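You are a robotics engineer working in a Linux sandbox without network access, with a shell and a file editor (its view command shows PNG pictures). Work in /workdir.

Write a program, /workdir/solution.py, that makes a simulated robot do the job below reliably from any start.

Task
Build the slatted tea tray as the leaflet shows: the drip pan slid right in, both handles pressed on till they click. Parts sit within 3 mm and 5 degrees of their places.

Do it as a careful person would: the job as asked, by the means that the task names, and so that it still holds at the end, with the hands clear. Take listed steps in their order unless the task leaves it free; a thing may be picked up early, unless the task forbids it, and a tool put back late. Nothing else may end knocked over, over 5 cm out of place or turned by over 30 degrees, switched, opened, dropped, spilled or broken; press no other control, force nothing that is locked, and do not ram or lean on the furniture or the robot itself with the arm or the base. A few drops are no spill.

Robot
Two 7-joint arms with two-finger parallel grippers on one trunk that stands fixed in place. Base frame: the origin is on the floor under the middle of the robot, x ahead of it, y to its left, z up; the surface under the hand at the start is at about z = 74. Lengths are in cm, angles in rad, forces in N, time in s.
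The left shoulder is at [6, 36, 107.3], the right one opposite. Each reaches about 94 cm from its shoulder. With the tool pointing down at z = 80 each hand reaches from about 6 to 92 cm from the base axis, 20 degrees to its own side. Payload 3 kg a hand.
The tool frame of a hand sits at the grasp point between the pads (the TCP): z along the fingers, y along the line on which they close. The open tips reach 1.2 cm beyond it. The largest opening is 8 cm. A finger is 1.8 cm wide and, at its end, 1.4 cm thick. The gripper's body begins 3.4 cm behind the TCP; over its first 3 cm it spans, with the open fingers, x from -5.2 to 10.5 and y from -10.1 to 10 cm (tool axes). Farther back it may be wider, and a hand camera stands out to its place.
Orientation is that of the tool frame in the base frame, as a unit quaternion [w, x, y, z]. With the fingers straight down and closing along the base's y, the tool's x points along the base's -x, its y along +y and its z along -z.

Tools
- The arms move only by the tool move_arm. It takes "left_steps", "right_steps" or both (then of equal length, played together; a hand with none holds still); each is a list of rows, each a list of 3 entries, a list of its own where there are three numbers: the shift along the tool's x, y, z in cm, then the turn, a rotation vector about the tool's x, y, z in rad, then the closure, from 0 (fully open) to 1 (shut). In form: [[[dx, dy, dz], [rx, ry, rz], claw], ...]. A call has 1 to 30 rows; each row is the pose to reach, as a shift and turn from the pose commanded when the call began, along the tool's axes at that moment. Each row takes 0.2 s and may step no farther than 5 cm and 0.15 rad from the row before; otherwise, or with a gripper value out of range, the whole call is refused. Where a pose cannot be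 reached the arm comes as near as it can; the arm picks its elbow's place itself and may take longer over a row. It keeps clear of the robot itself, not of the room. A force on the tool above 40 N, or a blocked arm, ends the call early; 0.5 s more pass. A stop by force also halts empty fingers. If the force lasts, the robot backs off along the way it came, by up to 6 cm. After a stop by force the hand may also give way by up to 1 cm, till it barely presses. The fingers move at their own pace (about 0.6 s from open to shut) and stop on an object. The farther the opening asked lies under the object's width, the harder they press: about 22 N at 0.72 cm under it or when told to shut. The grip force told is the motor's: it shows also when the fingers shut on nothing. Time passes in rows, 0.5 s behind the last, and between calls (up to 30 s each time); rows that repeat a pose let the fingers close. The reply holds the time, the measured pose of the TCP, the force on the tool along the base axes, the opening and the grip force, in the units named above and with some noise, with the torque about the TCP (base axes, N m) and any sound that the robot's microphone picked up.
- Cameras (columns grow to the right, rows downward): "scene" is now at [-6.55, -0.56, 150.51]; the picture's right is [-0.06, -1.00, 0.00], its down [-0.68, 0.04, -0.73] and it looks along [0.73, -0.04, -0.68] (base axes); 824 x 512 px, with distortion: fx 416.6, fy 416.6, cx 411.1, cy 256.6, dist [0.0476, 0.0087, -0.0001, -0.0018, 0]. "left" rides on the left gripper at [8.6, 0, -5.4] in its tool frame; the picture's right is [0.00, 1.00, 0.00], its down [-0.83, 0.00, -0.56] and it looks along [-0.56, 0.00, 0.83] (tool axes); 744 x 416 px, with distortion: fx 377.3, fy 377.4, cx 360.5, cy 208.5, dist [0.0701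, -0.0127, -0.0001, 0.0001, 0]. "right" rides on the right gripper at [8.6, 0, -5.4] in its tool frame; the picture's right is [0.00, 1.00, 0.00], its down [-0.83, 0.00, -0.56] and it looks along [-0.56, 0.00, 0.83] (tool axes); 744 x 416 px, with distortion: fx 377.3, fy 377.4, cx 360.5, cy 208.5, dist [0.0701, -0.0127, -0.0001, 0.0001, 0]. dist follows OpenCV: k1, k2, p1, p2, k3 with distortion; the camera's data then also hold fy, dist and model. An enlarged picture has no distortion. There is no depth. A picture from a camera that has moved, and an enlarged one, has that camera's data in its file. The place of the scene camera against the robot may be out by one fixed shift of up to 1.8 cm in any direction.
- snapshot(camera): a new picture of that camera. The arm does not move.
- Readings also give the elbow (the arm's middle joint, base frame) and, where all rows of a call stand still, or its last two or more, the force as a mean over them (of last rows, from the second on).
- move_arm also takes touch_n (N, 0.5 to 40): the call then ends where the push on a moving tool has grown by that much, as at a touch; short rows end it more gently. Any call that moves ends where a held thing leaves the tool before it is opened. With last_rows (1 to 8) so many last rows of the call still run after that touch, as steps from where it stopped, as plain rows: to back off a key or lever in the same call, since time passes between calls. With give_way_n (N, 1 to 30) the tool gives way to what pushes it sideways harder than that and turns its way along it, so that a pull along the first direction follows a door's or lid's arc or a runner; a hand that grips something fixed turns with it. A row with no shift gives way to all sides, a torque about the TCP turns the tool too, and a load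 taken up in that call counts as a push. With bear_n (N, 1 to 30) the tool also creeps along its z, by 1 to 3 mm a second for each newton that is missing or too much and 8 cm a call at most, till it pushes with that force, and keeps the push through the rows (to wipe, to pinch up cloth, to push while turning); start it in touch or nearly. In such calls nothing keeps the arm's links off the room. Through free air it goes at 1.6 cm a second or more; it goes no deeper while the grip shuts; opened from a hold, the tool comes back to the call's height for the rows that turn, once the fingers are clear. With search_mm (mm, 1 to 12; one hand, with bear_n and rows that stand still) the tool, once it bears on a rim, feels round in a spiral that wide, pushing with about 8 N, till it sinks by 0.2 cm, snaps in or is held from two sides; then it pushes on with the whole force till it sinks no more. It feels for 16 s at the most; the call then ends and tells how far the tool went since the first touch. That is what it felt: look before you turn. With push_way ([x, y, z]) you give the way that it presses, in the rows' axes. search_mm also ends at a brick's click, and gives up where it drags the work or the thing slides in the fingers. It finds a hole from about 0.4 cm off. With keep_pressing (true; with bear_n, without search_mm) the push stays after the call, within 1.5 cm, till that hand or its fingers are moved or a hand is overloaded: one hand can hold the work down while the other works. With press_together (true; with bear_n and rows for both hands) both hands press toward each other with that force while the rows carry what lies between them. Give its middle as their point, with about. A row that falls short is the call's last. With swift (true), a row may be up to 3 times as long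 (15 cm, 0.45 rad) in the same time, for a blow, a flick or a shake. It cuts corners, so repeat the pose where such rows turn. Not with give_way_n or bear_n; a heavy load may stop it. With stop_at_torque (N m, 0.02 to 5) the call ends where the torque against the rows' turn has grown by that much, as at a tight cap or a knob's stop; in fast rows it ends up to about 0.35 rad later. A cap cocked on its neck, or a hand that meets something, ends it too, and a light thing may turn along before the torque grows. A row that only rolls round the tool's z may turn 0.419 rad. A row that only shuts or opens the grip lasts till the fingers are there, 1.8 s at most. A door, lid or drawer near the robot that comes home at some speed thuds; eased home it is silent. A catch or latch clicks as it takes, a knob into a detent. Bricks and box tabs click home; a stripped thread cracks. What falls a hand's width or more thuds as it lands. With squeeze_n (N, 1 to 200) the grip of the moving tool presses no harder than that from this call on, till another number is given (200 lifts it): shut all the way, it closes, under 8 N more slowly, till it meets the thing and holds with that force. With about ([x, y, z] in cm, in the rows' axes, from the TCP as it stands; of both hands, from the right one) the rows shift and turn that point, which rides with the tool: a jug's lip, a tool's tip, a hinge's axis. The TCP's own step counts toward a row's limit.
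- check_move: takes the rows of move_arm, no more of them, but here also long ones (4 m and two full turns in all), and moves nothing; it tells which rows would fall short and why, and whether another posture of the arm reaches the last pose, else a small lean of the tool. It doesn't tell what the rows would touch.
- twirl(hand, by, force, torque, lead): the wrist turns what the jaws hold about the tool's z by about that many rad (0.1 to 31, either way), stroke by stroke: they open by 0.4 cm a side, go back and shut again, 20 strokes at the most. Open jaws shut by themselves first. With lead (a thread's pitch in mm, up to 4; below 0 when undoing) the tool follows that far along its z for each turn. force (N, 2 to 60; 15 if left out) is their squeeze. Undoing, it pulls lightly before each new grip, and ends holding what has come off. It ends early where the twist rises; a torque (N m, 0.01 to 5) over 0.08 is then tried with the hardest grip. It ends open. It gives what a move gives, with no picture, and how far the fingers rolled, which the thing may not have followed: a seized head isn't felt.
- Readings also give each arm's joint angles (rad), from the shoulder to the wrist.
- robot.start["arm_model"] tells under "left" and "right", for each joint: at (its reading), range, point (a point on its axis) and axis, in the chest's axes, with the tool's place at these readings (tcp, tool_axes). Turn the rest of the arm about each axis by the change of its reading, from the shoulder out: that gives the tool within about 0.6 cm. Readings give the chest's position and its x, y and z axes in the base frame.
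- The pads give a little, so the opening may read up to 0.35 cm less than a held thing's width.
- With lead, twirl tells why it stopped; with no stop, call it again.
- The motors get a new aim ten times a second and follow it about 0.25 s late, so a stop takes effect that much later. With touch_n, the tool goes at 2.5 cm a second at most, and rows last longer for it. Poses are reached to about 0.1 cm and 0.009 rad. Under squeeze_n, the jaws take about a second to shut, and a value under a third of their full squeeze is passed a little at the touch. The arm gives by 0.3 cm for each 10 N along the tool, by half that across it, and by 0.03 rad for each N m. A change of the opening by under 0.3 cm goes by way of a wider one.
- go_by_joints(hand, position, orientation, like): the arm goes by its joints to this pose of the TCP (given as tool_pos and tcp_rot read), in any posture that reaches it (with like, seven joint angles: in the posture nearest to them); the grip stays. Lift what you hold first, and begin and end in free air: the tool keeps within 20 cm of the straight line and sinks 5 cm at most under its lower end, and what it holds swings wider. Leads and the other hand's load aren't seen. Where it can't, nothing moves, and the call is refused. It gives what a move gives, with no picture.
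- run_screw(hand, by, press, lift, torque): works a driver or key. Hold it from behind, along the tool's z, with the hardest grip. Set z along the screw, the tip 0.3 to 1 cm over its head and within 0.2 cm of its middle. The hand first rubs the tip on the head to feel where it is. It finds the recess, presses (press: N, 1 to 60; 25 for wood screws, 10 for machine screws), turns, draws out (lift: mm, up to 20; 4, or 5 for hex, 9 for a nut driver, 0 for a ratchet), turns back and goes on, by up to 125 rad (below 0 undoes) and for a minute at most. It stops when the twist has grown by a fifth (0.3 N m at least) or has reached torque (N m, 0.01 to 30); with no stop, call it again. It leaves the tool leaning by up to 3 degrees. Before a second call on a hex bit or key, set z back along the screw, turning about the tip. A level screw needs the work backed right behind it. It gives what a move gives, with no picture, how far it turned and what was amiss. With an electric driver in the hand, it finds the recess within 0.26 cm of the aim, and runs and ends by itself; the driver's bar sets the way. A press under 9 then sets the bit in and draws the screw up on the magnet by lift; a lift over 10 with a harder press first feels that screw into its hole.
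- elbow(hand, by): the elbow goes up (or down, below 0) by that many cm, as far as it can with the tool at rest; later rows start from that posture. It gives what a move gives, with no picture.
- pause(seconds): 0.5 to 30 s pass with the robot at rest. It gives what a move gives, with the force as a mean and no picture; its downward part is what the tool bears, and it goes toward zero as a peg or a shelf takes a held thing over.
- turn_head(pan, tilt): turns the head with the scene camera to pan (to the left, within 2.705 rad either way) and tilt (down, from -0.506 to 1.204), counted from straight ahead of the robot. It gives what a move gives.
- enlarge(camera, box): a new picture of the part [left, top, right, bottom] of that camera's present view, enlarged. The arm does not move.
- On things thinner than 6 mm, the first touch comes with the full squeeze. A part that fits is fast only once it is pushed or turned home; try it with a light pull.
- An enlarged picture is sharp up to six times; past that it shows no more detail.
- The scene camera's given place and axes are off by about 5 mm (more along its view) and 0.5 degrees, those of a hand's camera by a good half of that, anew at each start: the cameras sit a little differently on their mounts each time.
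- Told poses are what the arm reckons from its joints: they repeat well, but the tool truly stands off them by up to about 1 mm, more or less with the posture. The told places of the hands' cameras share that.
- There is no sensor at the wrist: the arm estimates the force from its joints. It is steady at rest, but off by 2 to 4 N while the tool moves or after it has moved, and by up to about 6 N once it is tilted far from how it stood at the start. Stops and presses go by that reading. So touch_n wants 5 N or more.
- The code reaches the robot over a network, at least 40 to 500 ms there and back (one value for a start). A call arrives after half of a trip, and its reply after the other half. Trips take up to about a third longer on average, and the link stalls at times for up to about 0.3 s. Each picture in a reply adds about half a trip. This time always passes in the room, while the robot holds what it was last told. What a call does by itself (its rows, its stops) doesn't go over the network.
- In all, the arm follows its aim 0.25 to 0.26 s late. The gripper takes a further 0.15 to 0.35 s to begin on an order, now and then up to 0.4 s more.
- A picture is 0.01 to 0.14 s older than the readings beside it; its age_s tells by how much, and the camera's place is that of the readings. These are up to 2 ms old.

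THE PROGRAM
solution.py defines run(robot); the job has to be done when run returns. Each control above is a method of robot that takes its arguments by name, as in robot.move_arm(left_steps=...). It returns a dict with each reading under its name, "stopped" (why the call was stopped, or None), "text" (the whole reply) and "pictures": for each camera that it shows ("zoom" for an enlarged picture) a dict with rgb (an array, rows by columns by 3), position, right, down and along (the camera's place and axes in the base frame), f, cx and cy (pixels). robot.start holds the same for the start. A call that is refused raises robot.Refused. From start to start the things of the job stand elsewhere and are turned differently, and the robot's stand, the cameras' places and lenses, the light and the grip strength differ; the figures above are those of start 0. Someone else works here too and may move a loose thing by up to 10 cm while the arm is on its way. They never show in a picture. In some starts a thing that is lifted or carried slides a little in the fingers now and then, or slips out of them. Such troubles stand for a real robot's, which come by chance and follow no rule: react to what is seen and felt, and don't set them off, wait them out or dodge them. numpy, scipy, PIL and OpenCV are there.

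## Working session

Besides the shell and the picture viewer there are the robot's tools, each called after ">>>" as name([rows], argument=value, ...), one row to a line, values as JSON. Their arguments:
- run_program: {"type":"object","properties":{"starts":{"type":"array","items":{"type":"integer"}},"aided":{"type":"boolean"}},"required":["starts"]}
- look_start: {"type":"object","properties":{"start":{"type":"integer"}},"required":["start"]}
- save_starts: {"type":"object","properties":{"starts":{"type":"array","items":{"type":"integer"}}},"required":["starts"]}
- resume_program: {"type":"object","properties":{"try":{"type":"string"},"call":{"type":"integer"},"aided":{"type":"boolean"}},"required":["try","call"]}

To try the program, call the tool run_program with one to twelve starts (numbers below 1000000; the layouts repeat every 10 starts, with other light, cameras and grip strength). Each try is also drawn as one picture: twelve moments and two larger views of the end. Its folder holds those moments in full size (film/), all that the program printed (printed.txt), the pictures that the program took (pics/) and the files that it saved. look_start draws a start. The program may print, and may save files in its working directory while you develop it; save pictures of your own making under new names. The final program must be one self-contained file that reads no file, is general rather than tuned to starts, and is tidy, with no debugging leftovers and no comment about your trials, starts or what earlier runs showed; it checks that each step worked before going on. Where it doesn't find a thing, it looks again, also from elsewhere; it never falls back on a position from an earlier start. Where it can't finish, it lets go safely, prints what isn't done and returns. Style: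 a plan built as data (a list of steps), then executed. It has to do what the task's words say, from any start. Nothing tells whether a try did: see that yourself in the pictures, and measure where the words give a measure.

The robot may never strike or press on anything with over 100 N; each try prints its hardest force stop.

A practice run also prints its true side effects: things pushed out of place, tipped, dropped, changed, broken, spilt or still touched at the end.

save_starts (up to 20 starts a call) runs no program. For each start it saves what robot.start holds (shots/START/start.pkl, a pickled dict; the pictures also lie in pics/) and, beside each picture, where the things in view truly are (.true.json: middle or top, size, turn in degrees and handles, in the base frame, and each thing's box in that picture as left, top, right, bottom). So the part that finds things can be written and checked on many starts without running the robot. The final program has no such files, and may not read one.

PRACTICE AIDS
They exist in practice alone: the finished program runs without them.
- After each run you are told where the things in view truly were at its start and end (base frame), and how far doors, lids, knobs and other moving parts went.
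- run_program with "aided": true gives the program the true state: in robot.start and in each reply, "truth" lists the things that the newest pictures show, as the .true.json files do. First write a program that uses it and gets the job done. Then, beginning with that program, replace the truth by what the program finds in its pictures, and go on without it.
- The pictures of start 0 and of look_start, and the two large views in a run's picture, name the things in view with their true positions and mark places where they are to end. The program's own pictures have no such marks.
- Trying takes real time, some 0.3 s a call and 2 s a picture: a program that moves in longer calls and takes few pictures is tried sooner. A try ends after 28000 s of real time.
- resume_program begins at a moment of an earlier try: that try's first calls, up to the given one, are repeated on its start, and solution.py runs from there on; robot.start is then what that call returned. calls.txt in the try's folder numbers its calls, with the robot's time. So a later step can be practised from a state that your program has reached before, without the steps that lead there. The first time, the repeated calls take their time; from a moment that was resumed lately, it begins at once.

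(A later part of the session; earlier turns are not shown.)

```bash
cd /workdir && cat src/a_geometry.py src/b_vision.py
```

```text
"""Build the slatted tea tray: drip pan, bearers, dark slats, pale slats, handles.

Lengths are in cm and angles in degrees. A pose is a 4 x 4 matrix; a part's own axes have their
origin under its middle, x along its length and z up.
"""
import collections
import contextlib
import copy
import functools
import itertools
from dataclasses import dataclass

import cv2
import numpy as np
from scipy import ndimage, optimize, spatial
from scipy.spatial.transform import Rotation

inv = np.linalg.inv
X, Y, Z, ROLL, PITCH, YAW = range(6)


# ---------------------------------------------------------------- poses

def rigid(x=0.0, y=0.0, z=0.0, roll=0.0, pitch=0.0, yaw=0.0):
    pose = np.eye(4)
    pose[:3, :3] = Rotation.from_euler("xyz", (roll, pitch, yaw), degrees=True).as_matrix()
    pose[:3, 3] = x, y, z
    return pose


def stack_of(values):
    """Many poses at once, from rows of six numbers."""
    poses = np.tile(np.eye(4), (len(values), 1, 1))
    poses[:, :3, :3] = Rotation.from_euler("xyz", values[:, ROLL:], degrees=True).as_matrix()
    poses[:, :3, 3] = values[:, :ROLL]
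    return poses


def numbers(pose):
    """The six numbers from which rigid() makes this pose."""
    return np.r_[pose[:3, 3], Rotation.from_matrix(pose[:3, :3]).as_euler("xyz", degrees=True)]


def carry(pose, points):
    """The points as a pose, or as each of a stack of poses, places them."""
    return np.asarray(points, float) @ np.swapaxes(pose[..., :3, :3], -1, -2) + pose[..., None, :3, 3]


def raised(pose, height):
    return rigid(z=height) @ pose


def at_height(pose, height):
    return raised(pose, height - pose[Z, 3])


def heading(pose):
    return np.degrees(np.arctan2(pose[..., 1, 0], pose[..., 0, 0]))


def wrap(angle):
    return (angle + 180.0) % 360.0 - 180.0


def apart(a, b):
    """Level distance between two poses."""
    return np.linalg.norm(a[..., :2, 3] - b[..., :2, 3], axis=-1)


def turn_between(a, b):
    return np.abs(wrap(heading(a) - heading(b)))


def tilted(point, **angles):
    """A turn about the given point."""
    return rigid(*point) @ rigid(**angles) @ inv(rigid(*point))


def box(x0, x1, y0, y1, z0, z1):
    return np.sort([[x0, y0, z0], [x1, y1, z1]], axis=0)


def around(blocks):
    return np.array([blocks[:, 0].min(0), blocks[:, 1].max(0)])


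def corners(block):
    return np.array(list(itertools.product(*block.T)))


def underside(block, spacing):
    """Points that cover the bottom of a box."""
    x, y = (np.linspace(a, b, int((b - a) / spacing) + 2) for a, b in block.T[:2])
    return np.array([(a, b, block[0, Z]) for a in x for b in y])


def hull(points):
    return cv2.convexHull(np.ascontiguousarray(points[:, :2], np.float32))[:, 0]


def passages(boxes, points, ways):
    """At what share of its way the line from each point enters and leaves each box."""
    ways = np.where(np.abs(ways) < 1e-9, 1e-9, ways)[:, None]
    a, b = (boxes[:, 0] - points[:, None]) / ways, (boxes[:, 1] - points[:, None]) / ways
    return np.minimum(a, b).max(2), np.maximum(a, b).min(2)


def crosses(boxes, points, eye, start=0.0):
    """Which of the sight lines from points to eye meet one of the boxes, beyond the share start."""
    enter, leave = passages(boxes, points, eye - points)
    return ((enter < leave) & (leave > start) & (enter < 1.0)).any(1)


# ---------------------------------------------------------------- the parts of the kit

class Shape:
    """A part as a union of boxes, with points along its edges for fitting it to pictures.

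    wood: boxes in the part's colour; turned: round posts in that colour, of which only the foot is fitted;
    tin: boxes of which only the top rim is fitted; extra: pieces that only take up room.
    """

    def __init__(self, colour, wood, turned=(), tin=(), extra=(), bevel=0.04, spacing=0.25):
        self.colour, self.period = colour, 360.0 if tin else 180.0
        self.coloured = np.array([*wood, *turned], float)
        self.boxes = np.array([*wood, *turned, *tin, *extra], float)
        self.bounds, self.body = around(self.boxes), around(self.boxes[:len(self.boxes) - len(extra)])
        self.opaque = np.array([*wood, *turned, *(block * (1.0, 1.0, 0.05) for block in tin)], float)
        self.upright = np.eye(4)
        edges = [self._edges(block, bevel, spacing) for block in wood]
        edges += [self._foot(block, spacing) for block in turned] + [self._rim(block, spacing) for block in tin]
        self.points, self.along, self.outward = (np.concatenate(e) for e in zip(*edges))

    @functools.cache
    def rolled(self, roll):
        """The shape as it lies after a roll about its length; its upright tells where the part's own axes went."""
        low, high = np.sort(carry(rigid(roll=roll), self.bounds), axis=0)
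        other, pose = copy.copy(self), rigid(0.0, -(low[Y] + high[Y]) / 2, -low[Z], roll)
        for name in ("boxes", "coloured", "opaque", "bounds", "body"):
            setattr(other, name, np.sort(carry(pose, getattr(self, name)), axis=-2))
        other.along, other.outward = self.along @ pose[:3, :3].T, self.outward @ pose[:3, :3].T
        other.points, other.upright = carry(pose, self.points), pose
        other.period = 360.0 if roll == 90 and len(self.boxes) > 1 else 180.0
        return other

    def _edges(self, block, bevel, spacing):
        points, along, outward = [], [], []
        for axis in range(3):
            a, b = np.eye(3)[(axis + 1) % 3], np.eye(3)[(axis + 2) % 3]
            count = max(1, int((block[1, axis] - block[0, axis]) / spacing))
            share = np.outer((np.arange(count) + 0.5) / count, np.eye(3)[axis])
            sides = np.array([a + b, a - b, b - a, -a - b])
            for corner in (0 * a, a, b, a + b):
                line = block[0] + (share + corner) * (block[1] - block[0])
                probes = (line[:, None] + 0.02 * sides)[:, :, None]
                solid = ((probes > self.boxes[:, 0]) & (probes < self.boxes[:, 1])).all(3).any(2)
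                edge = solid.sum(1) % 2 == 1
                out = -(solid[edge] @ sides) / np.sqrt(2)
                points.append(line[edge] - 0.41 * bevel * out * (solid[edge].sum(1) == 1)[:, None])
                along.append(np.tile(np.eye(3)[axis], (edge.sum(), 1)))
                outward.append(out)
        return np.concatenate(points), np.concatenate(along), np.concatenate(outward)

    @staticmethod
    def _foot(block, spacing):
        radius = np.ptp(block[:, X]) / 2
        angles = np.arange(0.0, 2 * np.pi, spacing / radius / 2)
        out, along = (np.c_[np.cos(a), np.sin(a), 0 * a] for a in (angles, angles + np.pi / 2))
        return (*block.mean(0)[:2], block[0, Z]) + radius * out, along, (out - (0, 0, 1)) / np.sqrt(2)

    @staticmethod
    def _rim(block, spacing):
        (x0, y0, _), (x1, y1, top) = block
        ends = [((x, y0 + 1), (x, y1 - 1)) for x in (x0, x1)] + [((x0 + 1, y1), (x1 - 1, y1))]
        lines = [np.linspace(a, b, int(np.hypot(*np.subtract(b, a)) / spacing / 2)) for a, b in ends]
        flat = np.concatenate(lines)
        along = np.concatenate([np.tile(np.eye(3)[k], (len(line), 1)) for k, line in zip((1, 1, 0), lines)])
        return np.c_[flat, np.full(len(flat), top)], along, np.tile([0.0, 0.0, 1.0], (len(flat), 1))


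WALL_TOP, DOWEL_TOP, FLOOR_TOP, POCKET_FLOOR = 5.2, 6.2, 0.5, 2.6
BEARER_Y, DOWEL_X, DOWEL_Y = 4.2, 9.85, 2.5
BEARER_HEIGHT, NOTCH_FLOOR, SLAT_HEIGHT, HANDLE_HEIGHT = 1.75, 1.0, 1.6, 3.0
NOTCH_X = [2.8 * (k - 2.5) for k in range(6)]


def frame_shape():
    wood = [box(-10.65, 10.65, -8, 8, 0, FLOOR_TOP), box(-9.05, 9.05, 6.8, 8, FLOOR_TOP, WALL_TOP),
            box(-9.05, 9.05, -8, -6.8, 2.55, WALL_TOP)]
    for s in (-1, 1):
        wood += [box(9.75 * s, 10.65 * s, -8, 8, FLOOR_TOP, WALL_TOP),
                 box(9.05 * s, 9.75 * s, -8, 8, FLOOR_TOP, 2.55),
                 box(8.0 * s, 9.05 * s, -8, 6.8, FLOOR_TOP, 2.55)]
        wood += [box(9.05 * s, 9.75 * s, y0, y1, 2.55, WALL_TOP)
                 for y0, y1 in ((-8, -4.91), (-3.49, 3.49), (4.91, 8))]
    dowels = [box(x - 0.33, x + 0.33, y - 0.33, y + 0.33, WALL_TOP, DOWEL_TOP)
              for x in (-DOWEL_X, DOWEL_X) for y in (-DOWEL_Y, DOWEL_Y)]
    return Shape("frame", wood, extra=dowels, spacing=0.35)


def bearer_shape():
    ends = [-9.69] + [x + s * 0.71 for x in NOTCH_X for s in (-1, 1)] + [9.69]
    teeth = [box(a, b, -0.65, 0.65, NOTCH_FLOOR, BEARER_HEIGHT) for a, b in zip(ends[::2], ends[1::2])]
    return Shape("pale", [box(-9.69, 9.69, -0.65, 0.65, 0, NOTCH_FLOOR)] + teeth, spacing=0.2)


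SLAT = [box(-6.7, 6.7, -0.65, 0.65, 0, SLAT_HEIGHT)]
SHAPES = {
    "frame": frame_shape(),
    "pan": Shape("pale", [box(-8.6, 8.6, -0.6, 0.6, 0, 2.6)], tin=[box(-7.86, 7.86, 0.6, 15.2, 0, 1.8)],
                 extra=[box(-0.85, 0.85, -2.6, -0.6, 0.45, 2.15)]),
    "bearer": bearer_shape(),
    "dark slat": Shape("dark", SLAT, spacing=0.15),
    "pale slat": Shape("pale", SLAT, spacing=0.15),
    "handle": Shape("pale", [box(-3.8, 3.8, -0.7, 0.7, 1.8, HANDLE_HEIGHT)],
                    turned=[box(x - 0.7, x + 0.7, -0.7, 0.7, 0, 1.8) for x in (-DOWEL_Y, DOWEL_Y)],
                    bevel=0.2, spacing=0.12),
}
ROLLS = {"frame": (), "pan": (), "bearer": (90, 180), "dark slat": (90,), "pale slat": (90,), "handle": (90, 180)}


@dataclass(eq=False)
class Part:
    kind: str
    pose: np.ndarray
    roll: int = 0       # 90 if it lies on its side, 180 if on its back

    @property
    def shape(self):
        return SHAPES[self.kind].rolled(self.roll) if self.roll else SHAPES[self.kind]

    def at(self, pose):
        return Part(self.kind, pose, self.roll)

    def solid(self):
        return self.pose, self.shape.boxes

    def overlaps(self, other):
        return cv2.intersectConvexConvex(self.outline(), other.outline())[0] > 0

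    def outline(self, margin=0.0):
        """The corners of its footprint on the table."""
        return hull(carry(self.pose, corners(self.shape.bounds + margin * np.array([[-1.0], [1.0]]))))


# ---------------------------------------------------------------- seeing

HUES = {"pale": (39, 70), "frame": (-10, 38), "dark": (-15, 20)}


def ramp(value, low, high):
    return np.clip((value - low) / (high - low), 0.0, 1.0)


class View:
    """One picture, with its camera's pose and maps of where it shows each kind of wood."""

    def __init__(self, picture, mount=np.eye(4), shift=np.zeros(3), white=None, fingers=()):
        self.told = np.eye(4)
        axes = np.stack([picture["right"], picture["down"], picture["along"]], axis=1)
        self.told[:3, :3], self.told[:3, 3] = Rotation.from_matrix(axes).as_matrix(), picture["position"]
        self.pose, self.fingers = rigid(*shift) @ self.told @ mount, fingers
        self.focal, self.centre = picture["f"], np.array([picture["cx"], picture["cy"]])
        self.lens = picture.get("dist", (0.0, 0.0))
        self.size = np.array(picture["rgb"].shape[1::-1])
        rgb = picture["rgb"].astype(np.float32)
        self.light = cv2.GaussianBlur(np.log(rgb + 12), (0, 0), 0.8)
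        smooth = np.log(cv2.GaussianBlur(rgb, (0, 0), 0.9) + 14)
        self.tint = np.dstack([smooth[..., 0] - smooth[..., 1], smooth[..., 1] - smooth[..., 2]])
        self.white = self._table_tint() if white is None else white
        a, b = (self.tint - self.white).transpose(2, 0, 1)
        self.vivid, hue = np.hypot(a, b), np.degrees(np.arctan2(b, a))
        self.wood = {name: (ramp(self.vivid, 0.11, 0.22) * ramp(hue, low - 4, low + 4)
                            * ramp(hue, high + 4, high - 4)).astype(np.float32)
                     for name, (low, high) in HUES.items()}

    def _table_tint(self):
        """The table top is grey, so its tint is the camera's colour cast."""
        x, y = np.mgrid[57:92:1.0, -45:20:1.0]
        spots = self.pixels(np.c_[x.ravel(), y.ravel(), np.full(x.size, 74.0)])
        u, v = spots[self.shows(spots)].astype(int).T
        tints = self.tint[v, u]
        greyer = tints[tints.sum(1) <= np.percentile(tints.sum(1), 70)]
        return np.median(greyer, axis=0)

    def project(self, points):
        """Pixels of points that are given in the camera's axes."""
        flat = points[:, :2] / np.maximum(points[:, 2:], 0.5)
        square = np.minimum((flat ** 2).sum(1, keepdims=True), 2.5)
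        return flat * (1 + self.lens[0] * square + self.lens[1] * square ** 2) * self.focal + self.centre

    def pixels(self, points):
        return self.project(carry(inv(self.pose), points))

    def shows(self, pixels, margin=3):
        return ((pixels > margin) & (pixels < self.size - 1 - margin)).all(1)

    @staticmethod
    def read(image, pixels):
        pixels = pixels.astype(np.float32)
        return cv2.remap(image, pixels[..., 0], pixels[..., 1], cv2.INTER_LINEAR,
                         borderMode=cv2.BORDER_REPLICATE)

    def silhouette(self, part, grow=0):
        """Where the picture would show the part's wood."""
        mask = np.zeros(self.size[::-1], np.uint8)
        for block in part.shape.coloured:
            spots = self.pixels(carry(part.pose, corners(block)))
            cv2.fillConvexPoly(mask, cv2.convexHull(np.round(spots).astype(np.int32)), 1)
        return cv2.dilate(mask, np.ones((2 * grow + 1,) * 2, np.uint8))


class Edges:
    """The edge points of a shape that a view shows, and what the picture holds across each."""

    def __init__(self, view, shape, in_camera, blockers):
        eye = inv(in_camera)[:3, 3]
        points = carry(in_camera, shape.points)
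        seen = np.flatnonzero(view.shows(view.project(points)) & (points[:, 2] > 1.0))
        lifted = shape.points[seen] + 0.12 * shape.outward[seen]
        clear = ~crosses(shape.boxes, lifted, eye)
        for pose, boxes in [*blockers, *view.fingers]:
            into = inv(pose) @ view.pose @ in_camera
            clear &= ~crosses(boxes, carry(into, lifted), carry(into, [eye])[0])
        self.view, self.colour, seen = view, shape.colour, seen[clear]
        self.points, along = shape.points[seen], shape.along[seen]
        self.crosswise = np.abs(along[:, X]) < 0.7
        self.pixels = self.at(in_camera)
        step = view.project(carry(in_camera, self.points + 0.01 * along)) - self.pixels
        self.tangent = step / (np.linalg.norm(step, axis=1, keepdims=True) + 1e-9)
        self.normal = self.tangent @ [[0.0, 1.0], [-1.0, 0.0]]
        self.cm_per_pixel = points[seen, 2] / view.focal
        across = np.cross(along, self.points - eye)
        across /= np.linalg.norm(across, axis=1, keepdims=True) + 1e-9
        shift = view.project(carry(in_camera, self.points + 0.01 * across)) - self.pixels
        across *= np.sign((shift * self.normal).sum(1))[:, None]
        before, after = (crosses(shape.coloured, self.points + s * across, eye, -9.0) for s in (-0.15, 0.15))
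        self.side = after.astype(float) - before

    def __len__(self):
        return len(self.points)

    def at(self, in_camera):
        return self.view.project(carry(in_camera, self.points))
< truncated lines 345-447 >
...ly of those that run across the part's length
    count: int = 0

    @property
    def fit(self):
        return (self.edges + self.outline) / 2

    @property
    def score(self):
        return (self.edges + self.outline + self.ends) / 3


def likeness(view, shape, pose, blockers=()):
    edges = Edges(view, shape, inv(view.pose) @ pose, blockers)
    if len(edges) < 12:
        return Likeness()
    offset, weight = edges.nearest(3)
    close = weight * (np.abs(offset) < np.hypot(1.2, 0.05 / edges.cm_per_pixel))
    border, rim = edges.border(0, 3)[:, 0], edges.side != 0
    tip = shape.coloured[:, 1, X].max() - 0.12
    ends = [border[rim & (s * edges.points[:, X] > tip)] for s in (-1, 1)]
    ends = [end.mean() for end in ends if len(end) > 2]
    outline = border[rim].mean() if rim.any() else 0.0
    crosswise = np.average(close, weights=edges.crosswise + 0.02)
    return Likeness(close.mean(), outline, min(ends, default=outline), crosswise, len(edges))


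def fit_lying(view, part, within, blockers=(), turn=8.0, rise=0.0):
    """A part fitted to a picture as it lies level, near where it is taken to be; rise is the doubt in its height."""
    upward = {Z: rise} if rise else {}
    pose = search(view, part.shape, part.pose, {X: within, Y: within, YAW: turn, **upward}, blockers)
    pose = refine(view, part.shape, pose, {X: 0.5, Y: 0.5, YAW: 3.0, **upward}, blockers)
    return part.at(pose), likeness(view, part.shape, pose, blockers)


def fit_held(views, shape, pose, depth):
    """How a part has slid in the fingers from the pose that it should have in the last view, and how well that suits.

    The hand has moved between the views, so only the part's own edges stay in place in them.
    depth: how far the part could sink and still be held.
    """
    in_camera, best, merit = inv(views[-1].pose) @ pose, np.zeros(6), 0.0

    def toll(slide):
        return (np.abs(slide[[X, Z, PITCH]]) > (0.28, 0.28, 2.0)) @ (0.04, 0.06, 0.1)

    def placed(slide):
        return in_camera @ tilted((0, 0, 1.4), pitch=slide[PITCH]) @ rigid(*slide[:PITCH], 0.0, slide[YAW])

    starts = [np.array([x, 0.0, -z, 0.0, pitch, 0.0]) for x in (0.0, -0.3, 0.3, -0.6, 0.6, -0.9, 0.9)
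              for z in np.arange(0.0, depth, 0.5) for pitch in (0.0, -6.0, 6.0)]
    for start in sorted(starts, key=toll):
        if merit < 0.95 - toll(start):
            slide = start + adjust(views, shape, lambda view, v: placed(start + v), (0.2, 0.1, 0.12, 0.3, 0.6, 0.3),
                                   reaches=(12, 8, 5, 3, 2))
            slide[Z] = max(slide[Z], -depth)
            likes = [likeness(view, shape, view.pose @ placed(slide)) for view in views]
            suits = np.mean([(like.edges, like.crosswise) for like in likes]) - toll(slide)
            best, merit = max((best, merit), (slide, suits), key=lambda pair: pair[1])
    return best, merit


def calibrate(views, frame):
    """How a hand camera truly sits, and where the frame stands, from views of the frame from several sides."""
    marks, spreads = corners(frame.shape.body), np.array([0.4] * 6 + [0.6, 0.6, 1.0])
    seen = [view.pixels(carry(fit_lying(view, frame, 2.0, turn=3.0, rise=1.0)[0].pose, marks)) for view in views]

    def placed(v):
        return frame.pose @ rigid(v[6], v[7], yaw=v[8])

    def in_camera(view, v):
        return inv(view.told @ rigid(*v[:6])) @ placed(v)

    def misses(v):
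        pixels = [view.project(carry(in_camera(view, v), marks)) for view in views]
        return np.r_[v / spreads, np.subtract(pixels, seen).ravel() / 6]

    guess = optimize.least_squares(misses, np.zeros(9), loss="soft_l1").x
    values = adjust(views, frame.shape, in_camera, spreads, reaches=(8, 6, 4, 3, 2, 2), guess=guess)
    return rigid(*values[:6]), frame.at(placed(values))


class Ground:
    """The table seen from straight above, as maps over a grid of the base's x and y."""
    STEP, LOW, HIGH = 0.25, np.array([46.0, -66.0]), np.array([104.0, 46.0])

    def __init__(self, view, level):
        self.view, self.level = view, level
        self.x, self.y = np.mgrid[self.LOW[0]:self.HIGH[0]:self.STEP, self.LOW[1]:self.HIGH[1]:self.STEP]

    def flat(self, image, height=0.0):
        """A map of an image of the view, for what lies at that height over the table."""
        spots = self.view.pixels(np.c_[self.x.ravel(), self.y.ravel(), np.full(self.x.size, self.level + height)])
        return self.view.read(image, spots.reshape(*self.x.shape, 2)) * self.view.shows(spots).reshape(self.x.shape)

    def cells(self, outline):
        mask = np.zeros(self.x.shape, np.uint8)
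        cv2.fillConvexPoly(mask, np.round((outline - self.LOW) / self.STEP).astype(np.int32)[:, ::-1], 1)
        return mask > 0

    def under(self, cells, points):
        """What a map holds under each point."""
        index = np.round((points[..., :2] - self.LOW) / self.STEP).astype(int)
        return cells[index[..., 0].clip(0, cells.shape[0] - 1), index[..., 1].clip(0, cells.shape[1] - 1)]

    def top_and_leaflet(self, parts):
        """The table top, which is plain grey, and the bright card that stands on it."""
        grey = self.flat(self.view.light.mean(2))
        plain = (self.flat(cv2.GaussianBlur(self.view.vivid, (0, 0), 1.0)) < 0.11) & (grey > 0)
        grey -= np.median(grey[plain])
        trend = np.stack([np.ones_like(grey), self.x, self.y], axis=-1)
        covered = np.any([self.cells(part.outline(4.0)) for part in parts if "slat" not in part.kind], axis=0)
        for _ in range(2):
            patch = ndimage.binary_opening(plain & (np.abs(grey) < 0.2), iterations=2)
            patch &= largest(patch | covered)
            grey = grey - trend @ np.linalg.lstsq(trend[patch], grey[patch], rcond=None)[0]
        top = self.cells(hull(np.c_[self.x[patch], self.y[patch]]))
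        card = ndimage.binary_opening((grey > 0.19) & ndimage.binary_erosion(top, iterations=8) & ~covered, iterations=2)
        return top, self.cells(hull(np.c_[self.x[card], self.y[card]])) if card.sum() > 400 else card

    def other_wood(self, parts):
        """Where there is wood that the parts do not account for."""
        known = sum(self.view.silhouette(part, 3) for part in parts) > 0
        wood = np.maximum(self.view.wood["pale"], self.view.wood["dark"]) * ~known
        return ndimage.binary_opening(self.flat(wood, 0.8) > 0.6, iterations=2)

    def _stamp(self, shape, pose, height):
        """Weights for a map: positive where the shape would show, negative beside it and off its ends."""
        half, eye = int((np.abs(shape.coloured[..., :2]).max() * 1.25 + 4) / self.STEP), self.view.pose[:3, 3]
        inside = np.zeros((2 * half + 1,) * 2, np.uint8)
        for k in np.argsort(-np.linalg.norm(carry(pose, shape.boxes.mean(1)) - eye, axis=1)):
            rays = carry(pose, corners(shape.boxes[k])) - eye
            spots = (eye + rays * (self.level + height - eye[Z]) / rays[:, 2:] - pose[:3, 3])[:, 1::-1]
            spots = np.round(spots / self.STEP + half).astype(np.int32)
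            cv2.fillConvexPoly(inside, cv2.convexHull(spots), int(k < len(shape.coloured)))
        gap = cv2.distanceTransform(1 - inside, cv2.DIST_L2, 3) * self.STEP
        along = np.abs(np.tensordot(pose[:2, 0], np.mgrid[-half:half + 1, -half:half + 1] * self.STEP, 1))
        ring, ends = (gap > 0.5) & (gap < 1.2), along > shape.coloured[..., X].max() + 0.4
        zones = (1.0, inside), (-0.5, ring & ~ends), (-0.5, ring & ends)
        return sum(weight * zone / max(zone.sum(), 1) for weight, zone in zones).astype(np.float32)

    def matches(self, image, shape, count, near):
        """Poses at which the image shows the shape as it would look near that place, best first."""
        height = shape.coloured[..., Z].mean()
        filled, yaws = self.flat(image, height), np.arange(0.0, shape.period, 6.0)
        stamps = (self._stamp(shape, rigid(*near, self.level, yaw=yaw), height) for yaw in yaws)
        merits = [cv2.filter2D(filled, -1, stamp, borderType=cv2.BORDER_CONSTANT) for stamp in stamps]
        merit, turn = np.max(merits, axis=0), np.argmax(merits, axis=0)
        peaks = np.argwhere((merit == ndimage.maximum_filter(merit, 11)) & (merit > 0.42))
        peaks = sorted(map(tuple, peaks), key=lambda cell: -merit[cell])[:count]
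        return [rigid(self.x[cell], self.y[cell], self.level, yaw=yaws[turn[cell]]) for cell in peaks]


def largest(mask):
    labels, _ = ndimage.label(mask)
    return mask & (labels == np.argmax(np.bincount(labels.ravel(), mask.ravel())))


def either_way(view, part, within, blockers=(), rise=0.0):
    """Fit a part that is not symmetric both ways round, and keep the way that suits better."""
    fits = [fit_lying(view, part.at(part.pose @ rigid(yaw=yaw)), within, blockers, rise=rise) for yaw in (0, 180)]
    return max(fits, key=lambda fit: fit[1].score)


def any_side_up(view, part, blockers=()):
    """Fit a part on whichever of its faces it lies."""
    fits = [fit_lying(view, part, 1.0, blockers, turn=5.0)]
    if ROLLS[part.kind]:
        fits += [either_way(view, Part(part.kind, part.pose, roll), 2.0, blockers) for roll in (0, *ROLLS[part.kind])]
    return max(fits, key=lambda fit: fit[1].fit + 0.05 * (fit[0].roll == part.roll) - 0.05 * (fit[0].roll == 180))


def guess_frame(ground):
    """Rough poses of the frame, each good to within a half turn."""
    image, shape = ground.view.wood["frame"], SHAPES["frame"]
    places = [pose[:2, 3] for pose in ground.matches(image, shape, 1, (78.0, -12.0))]
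    return [pose for place in places for pose in ground.matches(image, shape, 2, place)]


def slot_side(views, frame):
    """The frame, or the frame turned by half: as the views show the table through its slot, or not."""
    ways, vote = [frame, Part("frame", frame.pose @ rigid(yaw=180))], 0.0
    for view in views:
        shown = [view.silhouette(way).astype(float) for way in ways]
        vote += ((shown[0] - shown[1]) * (view.wood["frame"] - 0.5)).sum()
    return ways[int(vote < 0)]


def find_loose(ground, wanted, known, near=(72.0, -10.0)):
    """The parts in wanted {kind: count} that lie on the table, apart from those known."""
    view, blockers, found = ground.view, [part.solid() for part in known], []
    taken = sum((view.silhouette(part, 1) for part in known), np.zeros(view.size[::-1])) > 0
    wanted, long = wanted.copy(), sorted(wanted.keys() - {"handle"})
    # A handle looks much like the end of a slat, so the long parts are accounted for first.
    for kinds, roll in itertools.product((long, ["handle"]), (0, 90, 180)):
        models = [Part(kind, None, roll) for kind in kinds if wanted[kind] and roll in (0, *ROLLS[kind])]
        fits = [(either_way if model.shape.period > 180 else fit_lying)(view, model.at(pose), 1.2, blockers)
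                for model in models
                for pose in ground.matches(view.wood[model.shape.colour] * ~taken, model.shape,
                                           2 * wanted[model.kind] + 4, near)]
        # A short part also suits a stretch of a longer one, so length counts too.
        for part, like in sorted(fits, key=lambda fit: -fit[1].score - 0.03 * fit[0].shape.bounds[1, X]):
            own = view.silhouette(part) > 0
            clear = part.kind == "pan" or not any(part.overlaps(other) for other in known)
            if wanted[part.kind] and clear and like.score > 0.55 and taken[own].mean() < 0.4:
                found.append(part)
                wanted[part.kind] -= 1
                taken |= own
    return found


class Clues:
    """What a view tells of where there is wood of a colour that the known parts do not account for."""
    STEP = 3

    def __init__(self, view, colour, known, level):
        self.view = view
        v, u = np.mgrid[0:view.size[1]:self.STEP, 0:view.size[0]:self.STEP]
        rays = np.c_[(np.c_[u.ravel(), v.ravel()] - view.centre) / view.focal, np.ones(u.size)]
        depth = (level - view.pose[Z, 3]) / np.minimum(rays @ view.pose[Z, :3], -1e-3)
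        alike = np.zeros(u.size, bool)
        solids = [(part.pose, part.shape.opaque,
                   len(part.shape.coloured) * ((part.shape.colour == "pale") == (colour == "pale"))) for part in known]
        solids += [(pose, boxes + [[-0.4], [0.4]], 0) for pose, boxes in view.fingers]
        for pose, boxes, count_alike in solids:
            camera = inv(pose) @ view.pose
            enter, leave = passages(boxes, camera[None, :3, 3], rays @ camera[:3, :3].T)
            enter = np.where((enter < leave) & (enter > 0), enter, np.inf)
            alike = np.where(enter.min(1) < depth, enter.argmin(1) < count_alike, alike)
            depth = np.minimum(depth, enter.min(1))
        pixels = view.project(rays)
        wood = view.read(view.wood[colour], pixels.reshape(*u.shape, 2))
        worth = np.where(ndimage.binary_dilation(alike.reshape(u.shape), iterations=2), 0.3, 1.0)
        self.merits = (worth * wood - 1.2 * (1 - wood)) * view.shows(pixels, 5).reshape(u.shape)
        self.depth = depth.reshape(u.shape)

    def at(self, points):
        """Up to 1 where the view shows such wood, below 0 where it shows none, and 0 where the point is hidden."""
        seen = carry(inv(self.view.pose), points)
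        cells = (seen[..., :2] / np.maximum(seen[..., 2:], 0.5) * self.view.focal + self.view.centre) / self.STEP
        u, v = np.moveaxis(np.round(cells).astype(int).clip(0, np.array(self.depth.shape[::-1]) - 1), -1, 0)
        return self.merits[v, u] * (seen[..., Z] < self.depth[v, u])


def find_stray(clues, kind, spots):
    """The part, lying at any slant near the spots, that accounts best for the clues; and how well it does."""
    def merit(points):
        return np.mean([clue.at(points) for clue in clues], axis=0)

    seeds, dice, found = spots[merit(spots) > 0.4], np.random.default_rng(0), [(None, 0.0)]
    for roll in (0, *ROLLS[kind]) if kind == "handle" else (0,):
        if len(seeds) < 10:
            break
        shape = Part(kind, None, roll).shape
        middle = around(shape.coloured).mean(0)
        points = np.concatenate([underside(block, 0.9) + (0, 0, z) for block in shape.coloured + [[0.15], [-0.15]]
                                 for z in (0.0, np.ptp(block[:, Z]))]) - middle
        points = points[dice.permutation(len(points))[:90]]
        a, b = dice.choice(seeds, (2, 3000))
        x, y, z = (b - a).T
        values = np.c_[(a + b) / 2, 0 * x, -np.degrees(np.arctan2(z, np.hypot(x, y))), np.degrees(np.arctan2(y, x))]
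        for spread in 0.88 ** np.arange(25):
            merits = merit(carry(stack_of(values), points)).mean(1)
            best = values[np.argsort(-merits)[:25]]
            steps = dice.normal(size=(600, 6)) * spread * (1.2, 1.2, 0.6, 0.0, 6.0, 8.0)
            values = np.r_[best, best.repeat(24, axis=0) + steps]
        found.append((Part(kind, rigid(*best[0]) @ rigid(*-middle), roll), merits.max()))
    return max(found, key=lambda pair: pair[1])
```

```bash
cd /workdir && sed -n 100,210p src/b_vision.py; cat src/c_arms.py
```

```text
    def at(self, in_camera):
        return self.view.project(carry(in_camera, self.points))

    def offsets(self, in_camera):
        """How far across its edge each point lies, in pixels, with the shape at another pose."""
        return ((self.at(in_camera) - self.pixels) * self.normal).sum(1)

    def _lines(self, image, steps):
        line = self.pixels[:, None] + self.normal[:, None] * steps[:, None]
        return sum(self.view.read(image, line + s * self.tangent[:, None]) for s in (-1.5, 0.0, 1.5)) / 3

    def contrast(self, reach):
        """Edge strength across each point at half-pixel steps, from -reach to reach."""
        line = self._lines(self.view.light, np.arange(-2 * reach - 1, 2 * reach + 2) / 2)
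        change = line[:, 2:] - line[:, :-2]
        grey = change.mean(2)
        return np.sqrt(grey ** 2 + 4 * ((change - grey[..., None]) ** 2).sum(2))

    def border(self, reach, width=2):
        """How well the wood's colour ends across each point of the outline, at the same steps."""
        line = self._lines(self.view.wood[self.colour], np.arange(-2 * (reach + width), 2 * (reach + width) + 1) / 2)
        return (line[:, 4 * width:] - line[:, :-4 * width]) * self.side[:, None]

    def nearest(self, reach):
        """The offset of the likeliest picture edge within reach of each point, and its weight."""
        strength = self.contrast(reach + 1)
        steps = np.arange(-2 * reach - 1, 2 * reach + 2) / 2
        left, mid, right = strength[:, :-2], strength[:, 1:-1], strength[:, 2:]
        peaks = (mid >= left) & (mid > right)
        best = np.argmax(peaks * mid * np.exp(-0.5 * (steps / reach) ** 2), axis=1)
        left, mid, right, found = (a[np.arange(len(best)), best] for a in (left, mid, right, peaks))
        offset = steps[best] + 0.25 * (left - right) / np.minimum(left - 2 * mid + right, -1e-6)
        return offset * found, found * ramp(mid, 0.015, 0.08)


def nudge(axis, amount):
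    return rigid(*(amount * np.eye(6)[axis]))


def search(view, shape, pose, spans, blockers=()):
    """The pose, within spans {axis: size} of the given one, whose edges suit the picture best."""
    axes, sizes = list(spans), np.array(list(spans.values()), float)
    grid = np.array(list(itertools.product(np.linspace(-1, 1, 9), repeat=len(axes))))
    for _ in range(4):
        in_camera = inv(view.pose) @ pose
        edges = Edges(view, shape, in_camera, blockers)
        if len(edges) < 12:
            break
        slopes = np.array([edges.offsets(in_camera @ nudge(a, s / 20)) * 20 for a, s in zip(axes, sizes)])
        pitch = np.percentile(np.abs(slopes).sum(0), 70) / 4
        reach = int(min(np.abs(slopes).sum(0).max(), 110)) + 2
        merit = 0.6 * ramp(edges.contrast(reach), 0.015, 0.09) + edges.border(reach, int(max(2, pitch / 2)))
        merit = ndimage.gaussian_filter1d(ndimage.maximum_filter1d(merit, int(pitch) + 1), 0.6 * pitch + 0.5)
        index = np.clip(np.round(2 * (grid @ slopes + reach)).astype(int), 0, 4 * reach)
        best = grid[np.argmax(merit[np.arange(len(edges)), index].mean(1) - 0.004 * (grid ** 2).sum(1))]
        pose = pose @ rigid(*(np.eye(6)[axes].T @ (best * sizes)))
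        if pitch < 2.0:
            break
        sizes = sizes / 2.5
    return pose


def adjust(views, shape, in_camera, spreads, blockers=(), reaches=(4, 3, 2, 2), guess=0.0):
    """Fit numbers v, each expected within its spread of 0, so that in_camera(view, v) suits the views."""
    spreads = np.asarray(spreads, float)
    values = np.zeros(len(spreads)) + guess
    for reach in reaches:
        slopes, misses, weights, scales = [], [], [], []
        for view in views:
            edges = Edges(view, shape, in_camera(view, values), blockers)
            if len(edges) < 12:
                continue
            offset, weight = edges.nearest(reach)
            rows = [edges.offsets(in_camera(view, values + 0.02 * s)) / 0.02 for s in np.diag(spreads)]
            slopes.append(np.array(rows).T)
            misses.append(offset)
            weights.append(weight * 25 / max(weight.sum(), 50))
            scales.append(np.hypot(0.6, 0.012 / edges.cm_per_pixel))
        if not slopes:
            break
        slope, miss, weight, scale = (np.concatenate(a) for a in (slopes, misses, weights, scales))
        change = np.zeros(len(spreads))
        for _ in range(4):
            trust = weight / (scale ** 2 + (miss - slope @ change) ** 2 * 2 / reach)
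            change = np.linalg.solve((slope.T * trust) @ slope + np.eye(len(spreads)),
                                     (slope.T * trust) @ miss - values / spreads)
        values = values + change * spreads
    return values


def refine(view, shape, pose, spreads, blockers=(), reaches=(4, 3, 2, 2)):
    """The pose fitted to the picture's edges along the axes in spreads {axis: expected error}."""
    basis = np.eye(6)[list(spreads)].T
    values = adjust([view], shape, lambda v, x: inv(v.pose) @ pose @ rigid(*(basis @ x)),
                    list(spreads.values()), blockers, reaches)
    return pose @ rigid(*(basis @ values))


@dataclass
class Likeness:
    """How well a picture bears a pose out; each share runs from 0 to 1."""
    edges: float = 0.0
    outline: float = 0.0
    ends: float = 0.0
    crosswise: float = 0.0      # as edges, but only of those that run across the part's length
    count: int = 0

    @property
    def fit(self):
        return (self.edges + self.outline) / 2



# ---------------------------------------------------------------- the arms
# A hand's pose has its origin at the TCP, z up the fingers and y along the line on which they
# close; its camera rides on the -x side.

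TOOL = np.diag([-1.0, 1.0, -1.0, 1.0])
TIP, WIDEST, TRAVEL_HEIGHT = 1.2, 8.0, 13.0


class Trouble(Exception):
    """Something did not go as it should, so the step has to be looked at afresh."""


def hand_boxes(opening):
    """The two fingers, which thicken toward their roots, and last the gripper's body."""
    fingers = [box(-0.95, 0.95, s * opening / 2, s * (opening / 2 + thick), low, high)
               for s in (-1, 1) for thick, low, high in ((1.4, -TIP, 0.8), (1.8, 0.8, 2.0), (2.6, 2.0, 3.4))]
    return np.array([*fingers, box(-10.5, 5.2, -10.1, 10.1, 3.4, 6.4)])


@functools.lru_cache
def hand_points(opening):
    return np.concatenate([underside(block, 0.9) for block in hand_boxes(opening)])


class Link:
    """The robot, with its latest readings and how often a snap fit was heard to take and to come loose."""

    def __init__(self, robot):
        self.robot, self.readings, self.snaps, self.pops = robot, dict(robot.start), 0, 0

    def call(self, control, **arguments):
        try:
            reply = getattr(self.robot, control)(**arguments)
        except self.robot.Refused as refusal:
            raise Trouble(f"{control} was refused: {refusal}") from refusal
        self.readings.update(reply)
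        heard = str(reply.get("heard"))
        self.snaps += heard.count("snap")
        self.pops += heard.count("pop")
        return reply


class Arm:
    SPAN = 71.9                 # from shoulder to wrist, stretched out
    WRIST = 20.7, 8.8           # the wrist lies so far up the hand, and so far in toward the shoulder
    TWIST = -105.0, 190.0       # how far the hand turns from pointing outward
    RESTING = [0.0, -0.38, 0.0, 2.09, 0.0, 1.43, 0.0]
    ELBOW_OUT = [0.11, 0.38, 0.08, 2.03, -0.04, 0.74, 0.21]
    ELBOW_IN = [0.75, 0.45, -0.59, 2.02, 0.35, 0.77, -0.05]

    def __init__(self, link, side, posture):
        self.link, self.side, self.posture = link, side, posture
        self.outer = 1 if side == "left" else -1
        self.shoulder = np.array([6.0, 36.0 * self.outer, link.readings["chest position"][Z]])
        self.ready = rigid(65.0, 25.0 * self.outer, 96.0)
        self.resting, self.claw, self.held_width = False, 0.0, None
        self.mount, self.white = np.eye(4), None
        self.door = -50.0           # how far to the right the hand may go
        self.aim = self.pose        # the commanded pose, from which the rows count

    def reading(self, name):
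        return self.link.readings[f"{self.side}_{name}"]

    @property
    def pose(self):
        tool = rigid(*self.reading("tool_pos"))
        tool[:3, :3] = Rotation.from_quat(np.roll(self.reading("tcp_rot"), -1)).as_matrix()
        return tool @ TOOL

    @property
    def width(self):
        return self.reading("gripper_width")

    # -- what it can reach; these take one pose or a stack of them

    def outward(self, poses):
        way = (poses[..., :3, 3] - self.shoulder) * (1, 1, 0)
        return way / np.linalg.norm(way, axis=-1, keepdims=True)

    def bearing(self, poses):
        way = self.outward(poses)
        return np.degrees(np.arctan2(way[..., Y], way[..., X]))

    def twist(self, poses):
        middle = np.mean(self.TWIST)
        return wrap(self.outer * (self.bearing(poses) - heading(poses)) - middle) + middle

    def slack(self, poses):
        """By how much the arm could stretch farther."""
        up = poses[..., :3, 2]
        way = poses[..., :3, 3] + self.WRIST[0] * up - self.shoulder
        along = (way * up).sum(-1)
        return self.SPAN - np.hypot(along, np.sqrt((way ** 2).sum(-1) - along ** 2) - self.WRIST[1])

    def leeway(self, poses):
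        """How much farther right the hand could go: there the elbow nears the open door, and the hand the wall."""
        return poses[..., Y, 3] - self.door - 0.03 * np.maximum(self.twist(poses), 0.0)

    def manages(self, poses, slack=0.8):
        twist, leans_back = self.twist(poses), (poses[..., :3, 2] * self.outward(poses)).sum(-1)
        return ((self.slack(poses) > slack) & (twist > self.TWIST[0]) & (twist < self.TWIST[1])
                & (leans_back < 0.2) & (self.leeway(poses) > 0))

    def within_reach(self, pose, slack=0.6):
        pose = rigid(y=max(0.0, -1.5 - self.leeway(pose))) @ pose
        return rigid(*(1.05 * min(0.0, self.slack(pose) - slack) * self.outward(pose))) @ pose

    # -- moving

    def line(self, start, goal, pace=4.0, pivot=np.eye(4), bow=0.0):
        """Poses from start to goal, one a row: the pivot goes straight, or bows toward the robot."""
        first, last = (numbers(pose @ pivot) for pose in (start, goal))
        last[YAW] = first[YAW] + (self.bearing(goal) - self.bearing(start)
                                  - self.outer * (self.twist(goal) - self.twist(start)))
        turns = np.abs(last - first)[ROLL:].sum() / min(7.5, 3.0 + 1.5 * pace)
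        rows = int(max((np.linalg.norm((last - first)[:ROLL]) + 3 * bow) / pace, turns)) + 1
        way = np.linspace(first, last, rows + 1)
        way[:, X] -= bow * np.sin(np.linspace(0, np.pi, rows + 1))
        return [self.within_reach(rigid(*values) @ inv(pivot), 0.2) for values in way[1:]]

    def play(self, poses, **options):
        """Go through the poses; tells why the arm was stopped, if it was."""
        for first in range(0, len(poses), 26):
            steps = [TOOL @ inv(self.aim) @ pose @ TOOL for pose in poses[first:first + 26]]
            rows = [[step[:3, 3].tolist(), Rotation.from_matrix(step[:3, :3]).as_rotvec().tolist(), self.claw]
                    for step in steps]
            stopped = self.link.call("move_arm", **{f"{self.side}_steps": rows}, **options)["stopped"]
            goal = poses[first + len(rows) - 1]
            miss = numbers(inv(goal) @ self.pose)
            self.aim = self.pose if stopped or "bear_n" in options else goal @ rigid(*(0.3 * miss))
            if self.held_width and self.width < self.held_width - min(0.5, self.held_width / 2):
                self.held_width = None
                raise Trouble("the part slipped out of the fingers")
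            if stopped:
                return stopped
        return None

    def feel(self, *goals, pace=0.5, **options):
        """Go through the goals in straight lines; tells why the arm was stopped, if it was."""
        stops = [self.aim, *goals]
        return self.play([pose for a, b in zip(stops, goals) for pose in self.line(a, b, pace)], **options)

    def move(self, *goals, pace=4.0, **options):
        self.arrive(goals[-1], self.feel(*goals, pace=pace, **options))

    def arrive(self, goal, stopped):
        miss = inv(goal) @ self.pose
        if stopped or np.linalg.norm(miss[:3, 3]) > 1.0 or Rotation.from_matrix(miss[:3, :3]).magnitude() > 0.07:
            raise Trouble(f"the {self.side} hand did not get there ({stopped or 'it fell short'})")

    def set_opening(self, opening):
        """The fingers go to this opening with the next rows."""
        self.claw, self.held_width = float(1.0 - opening / WIDEST), None

    def open(self, opening):
        self.set_opening(opening)
        self.play([self.aim])

    def shut_on(self, width, doubt=0.0):
        self.open(0.0)
        if not max(width - 0.3, width / 2) - doubt < self.width < width + 0.08 + doubt:
            raise Trouble(f"the fingers shut to {self.width:.2f} cm on what should be {width} cm wide")
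        self.held_width = self.width

    def _swing(self, goal, posture):
        turn = np.roll(Rotation.from_matrix((goal @ TOOL)[:3, :3]).as_quat(), 1)
        reply = self.link.call("go_by_joints", hand=self.side, position=goal[:3, 3].tolist(),
                               orientation=turn.tolist(), like=posture)
        self.aim = self.pose if reply["stopped"] else goal
        self.arrive(goal, reply["stopped"])

    def travel(self, goal, height):
        """Take the empty hand to the goal by way of that height."""
        if self.resting:
            self._swing(self.ready, self.posture)
            self.resting = False
        ways = [at_height(pose, height) for pose in (self.aim, goal) if pose[Z, 3] < height - 0.5]
        self.move(*ways, goal)

    def rest(self, height):
        """Draw the hand back, out of the scene camera's way."""
        if not self.resting:
            if self.pose[Z, 3] < self.ready[Z, 3] + 2.0:
                self.travel(self.ready, height)
            self._swing(rigid(50.0, 37.0 * self.outer, 122.0), self.RESTING)
            self.resting = True

    def look(self):
        picture = self.link.call("snapshot", camera=self.side)["pictures"][self.side]
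        view = View(picture, self.mount, white=self.white, fingers=[(self.pose, hand_boxes(self.width)[:-1])])
        self.white = view.white
        return view
```

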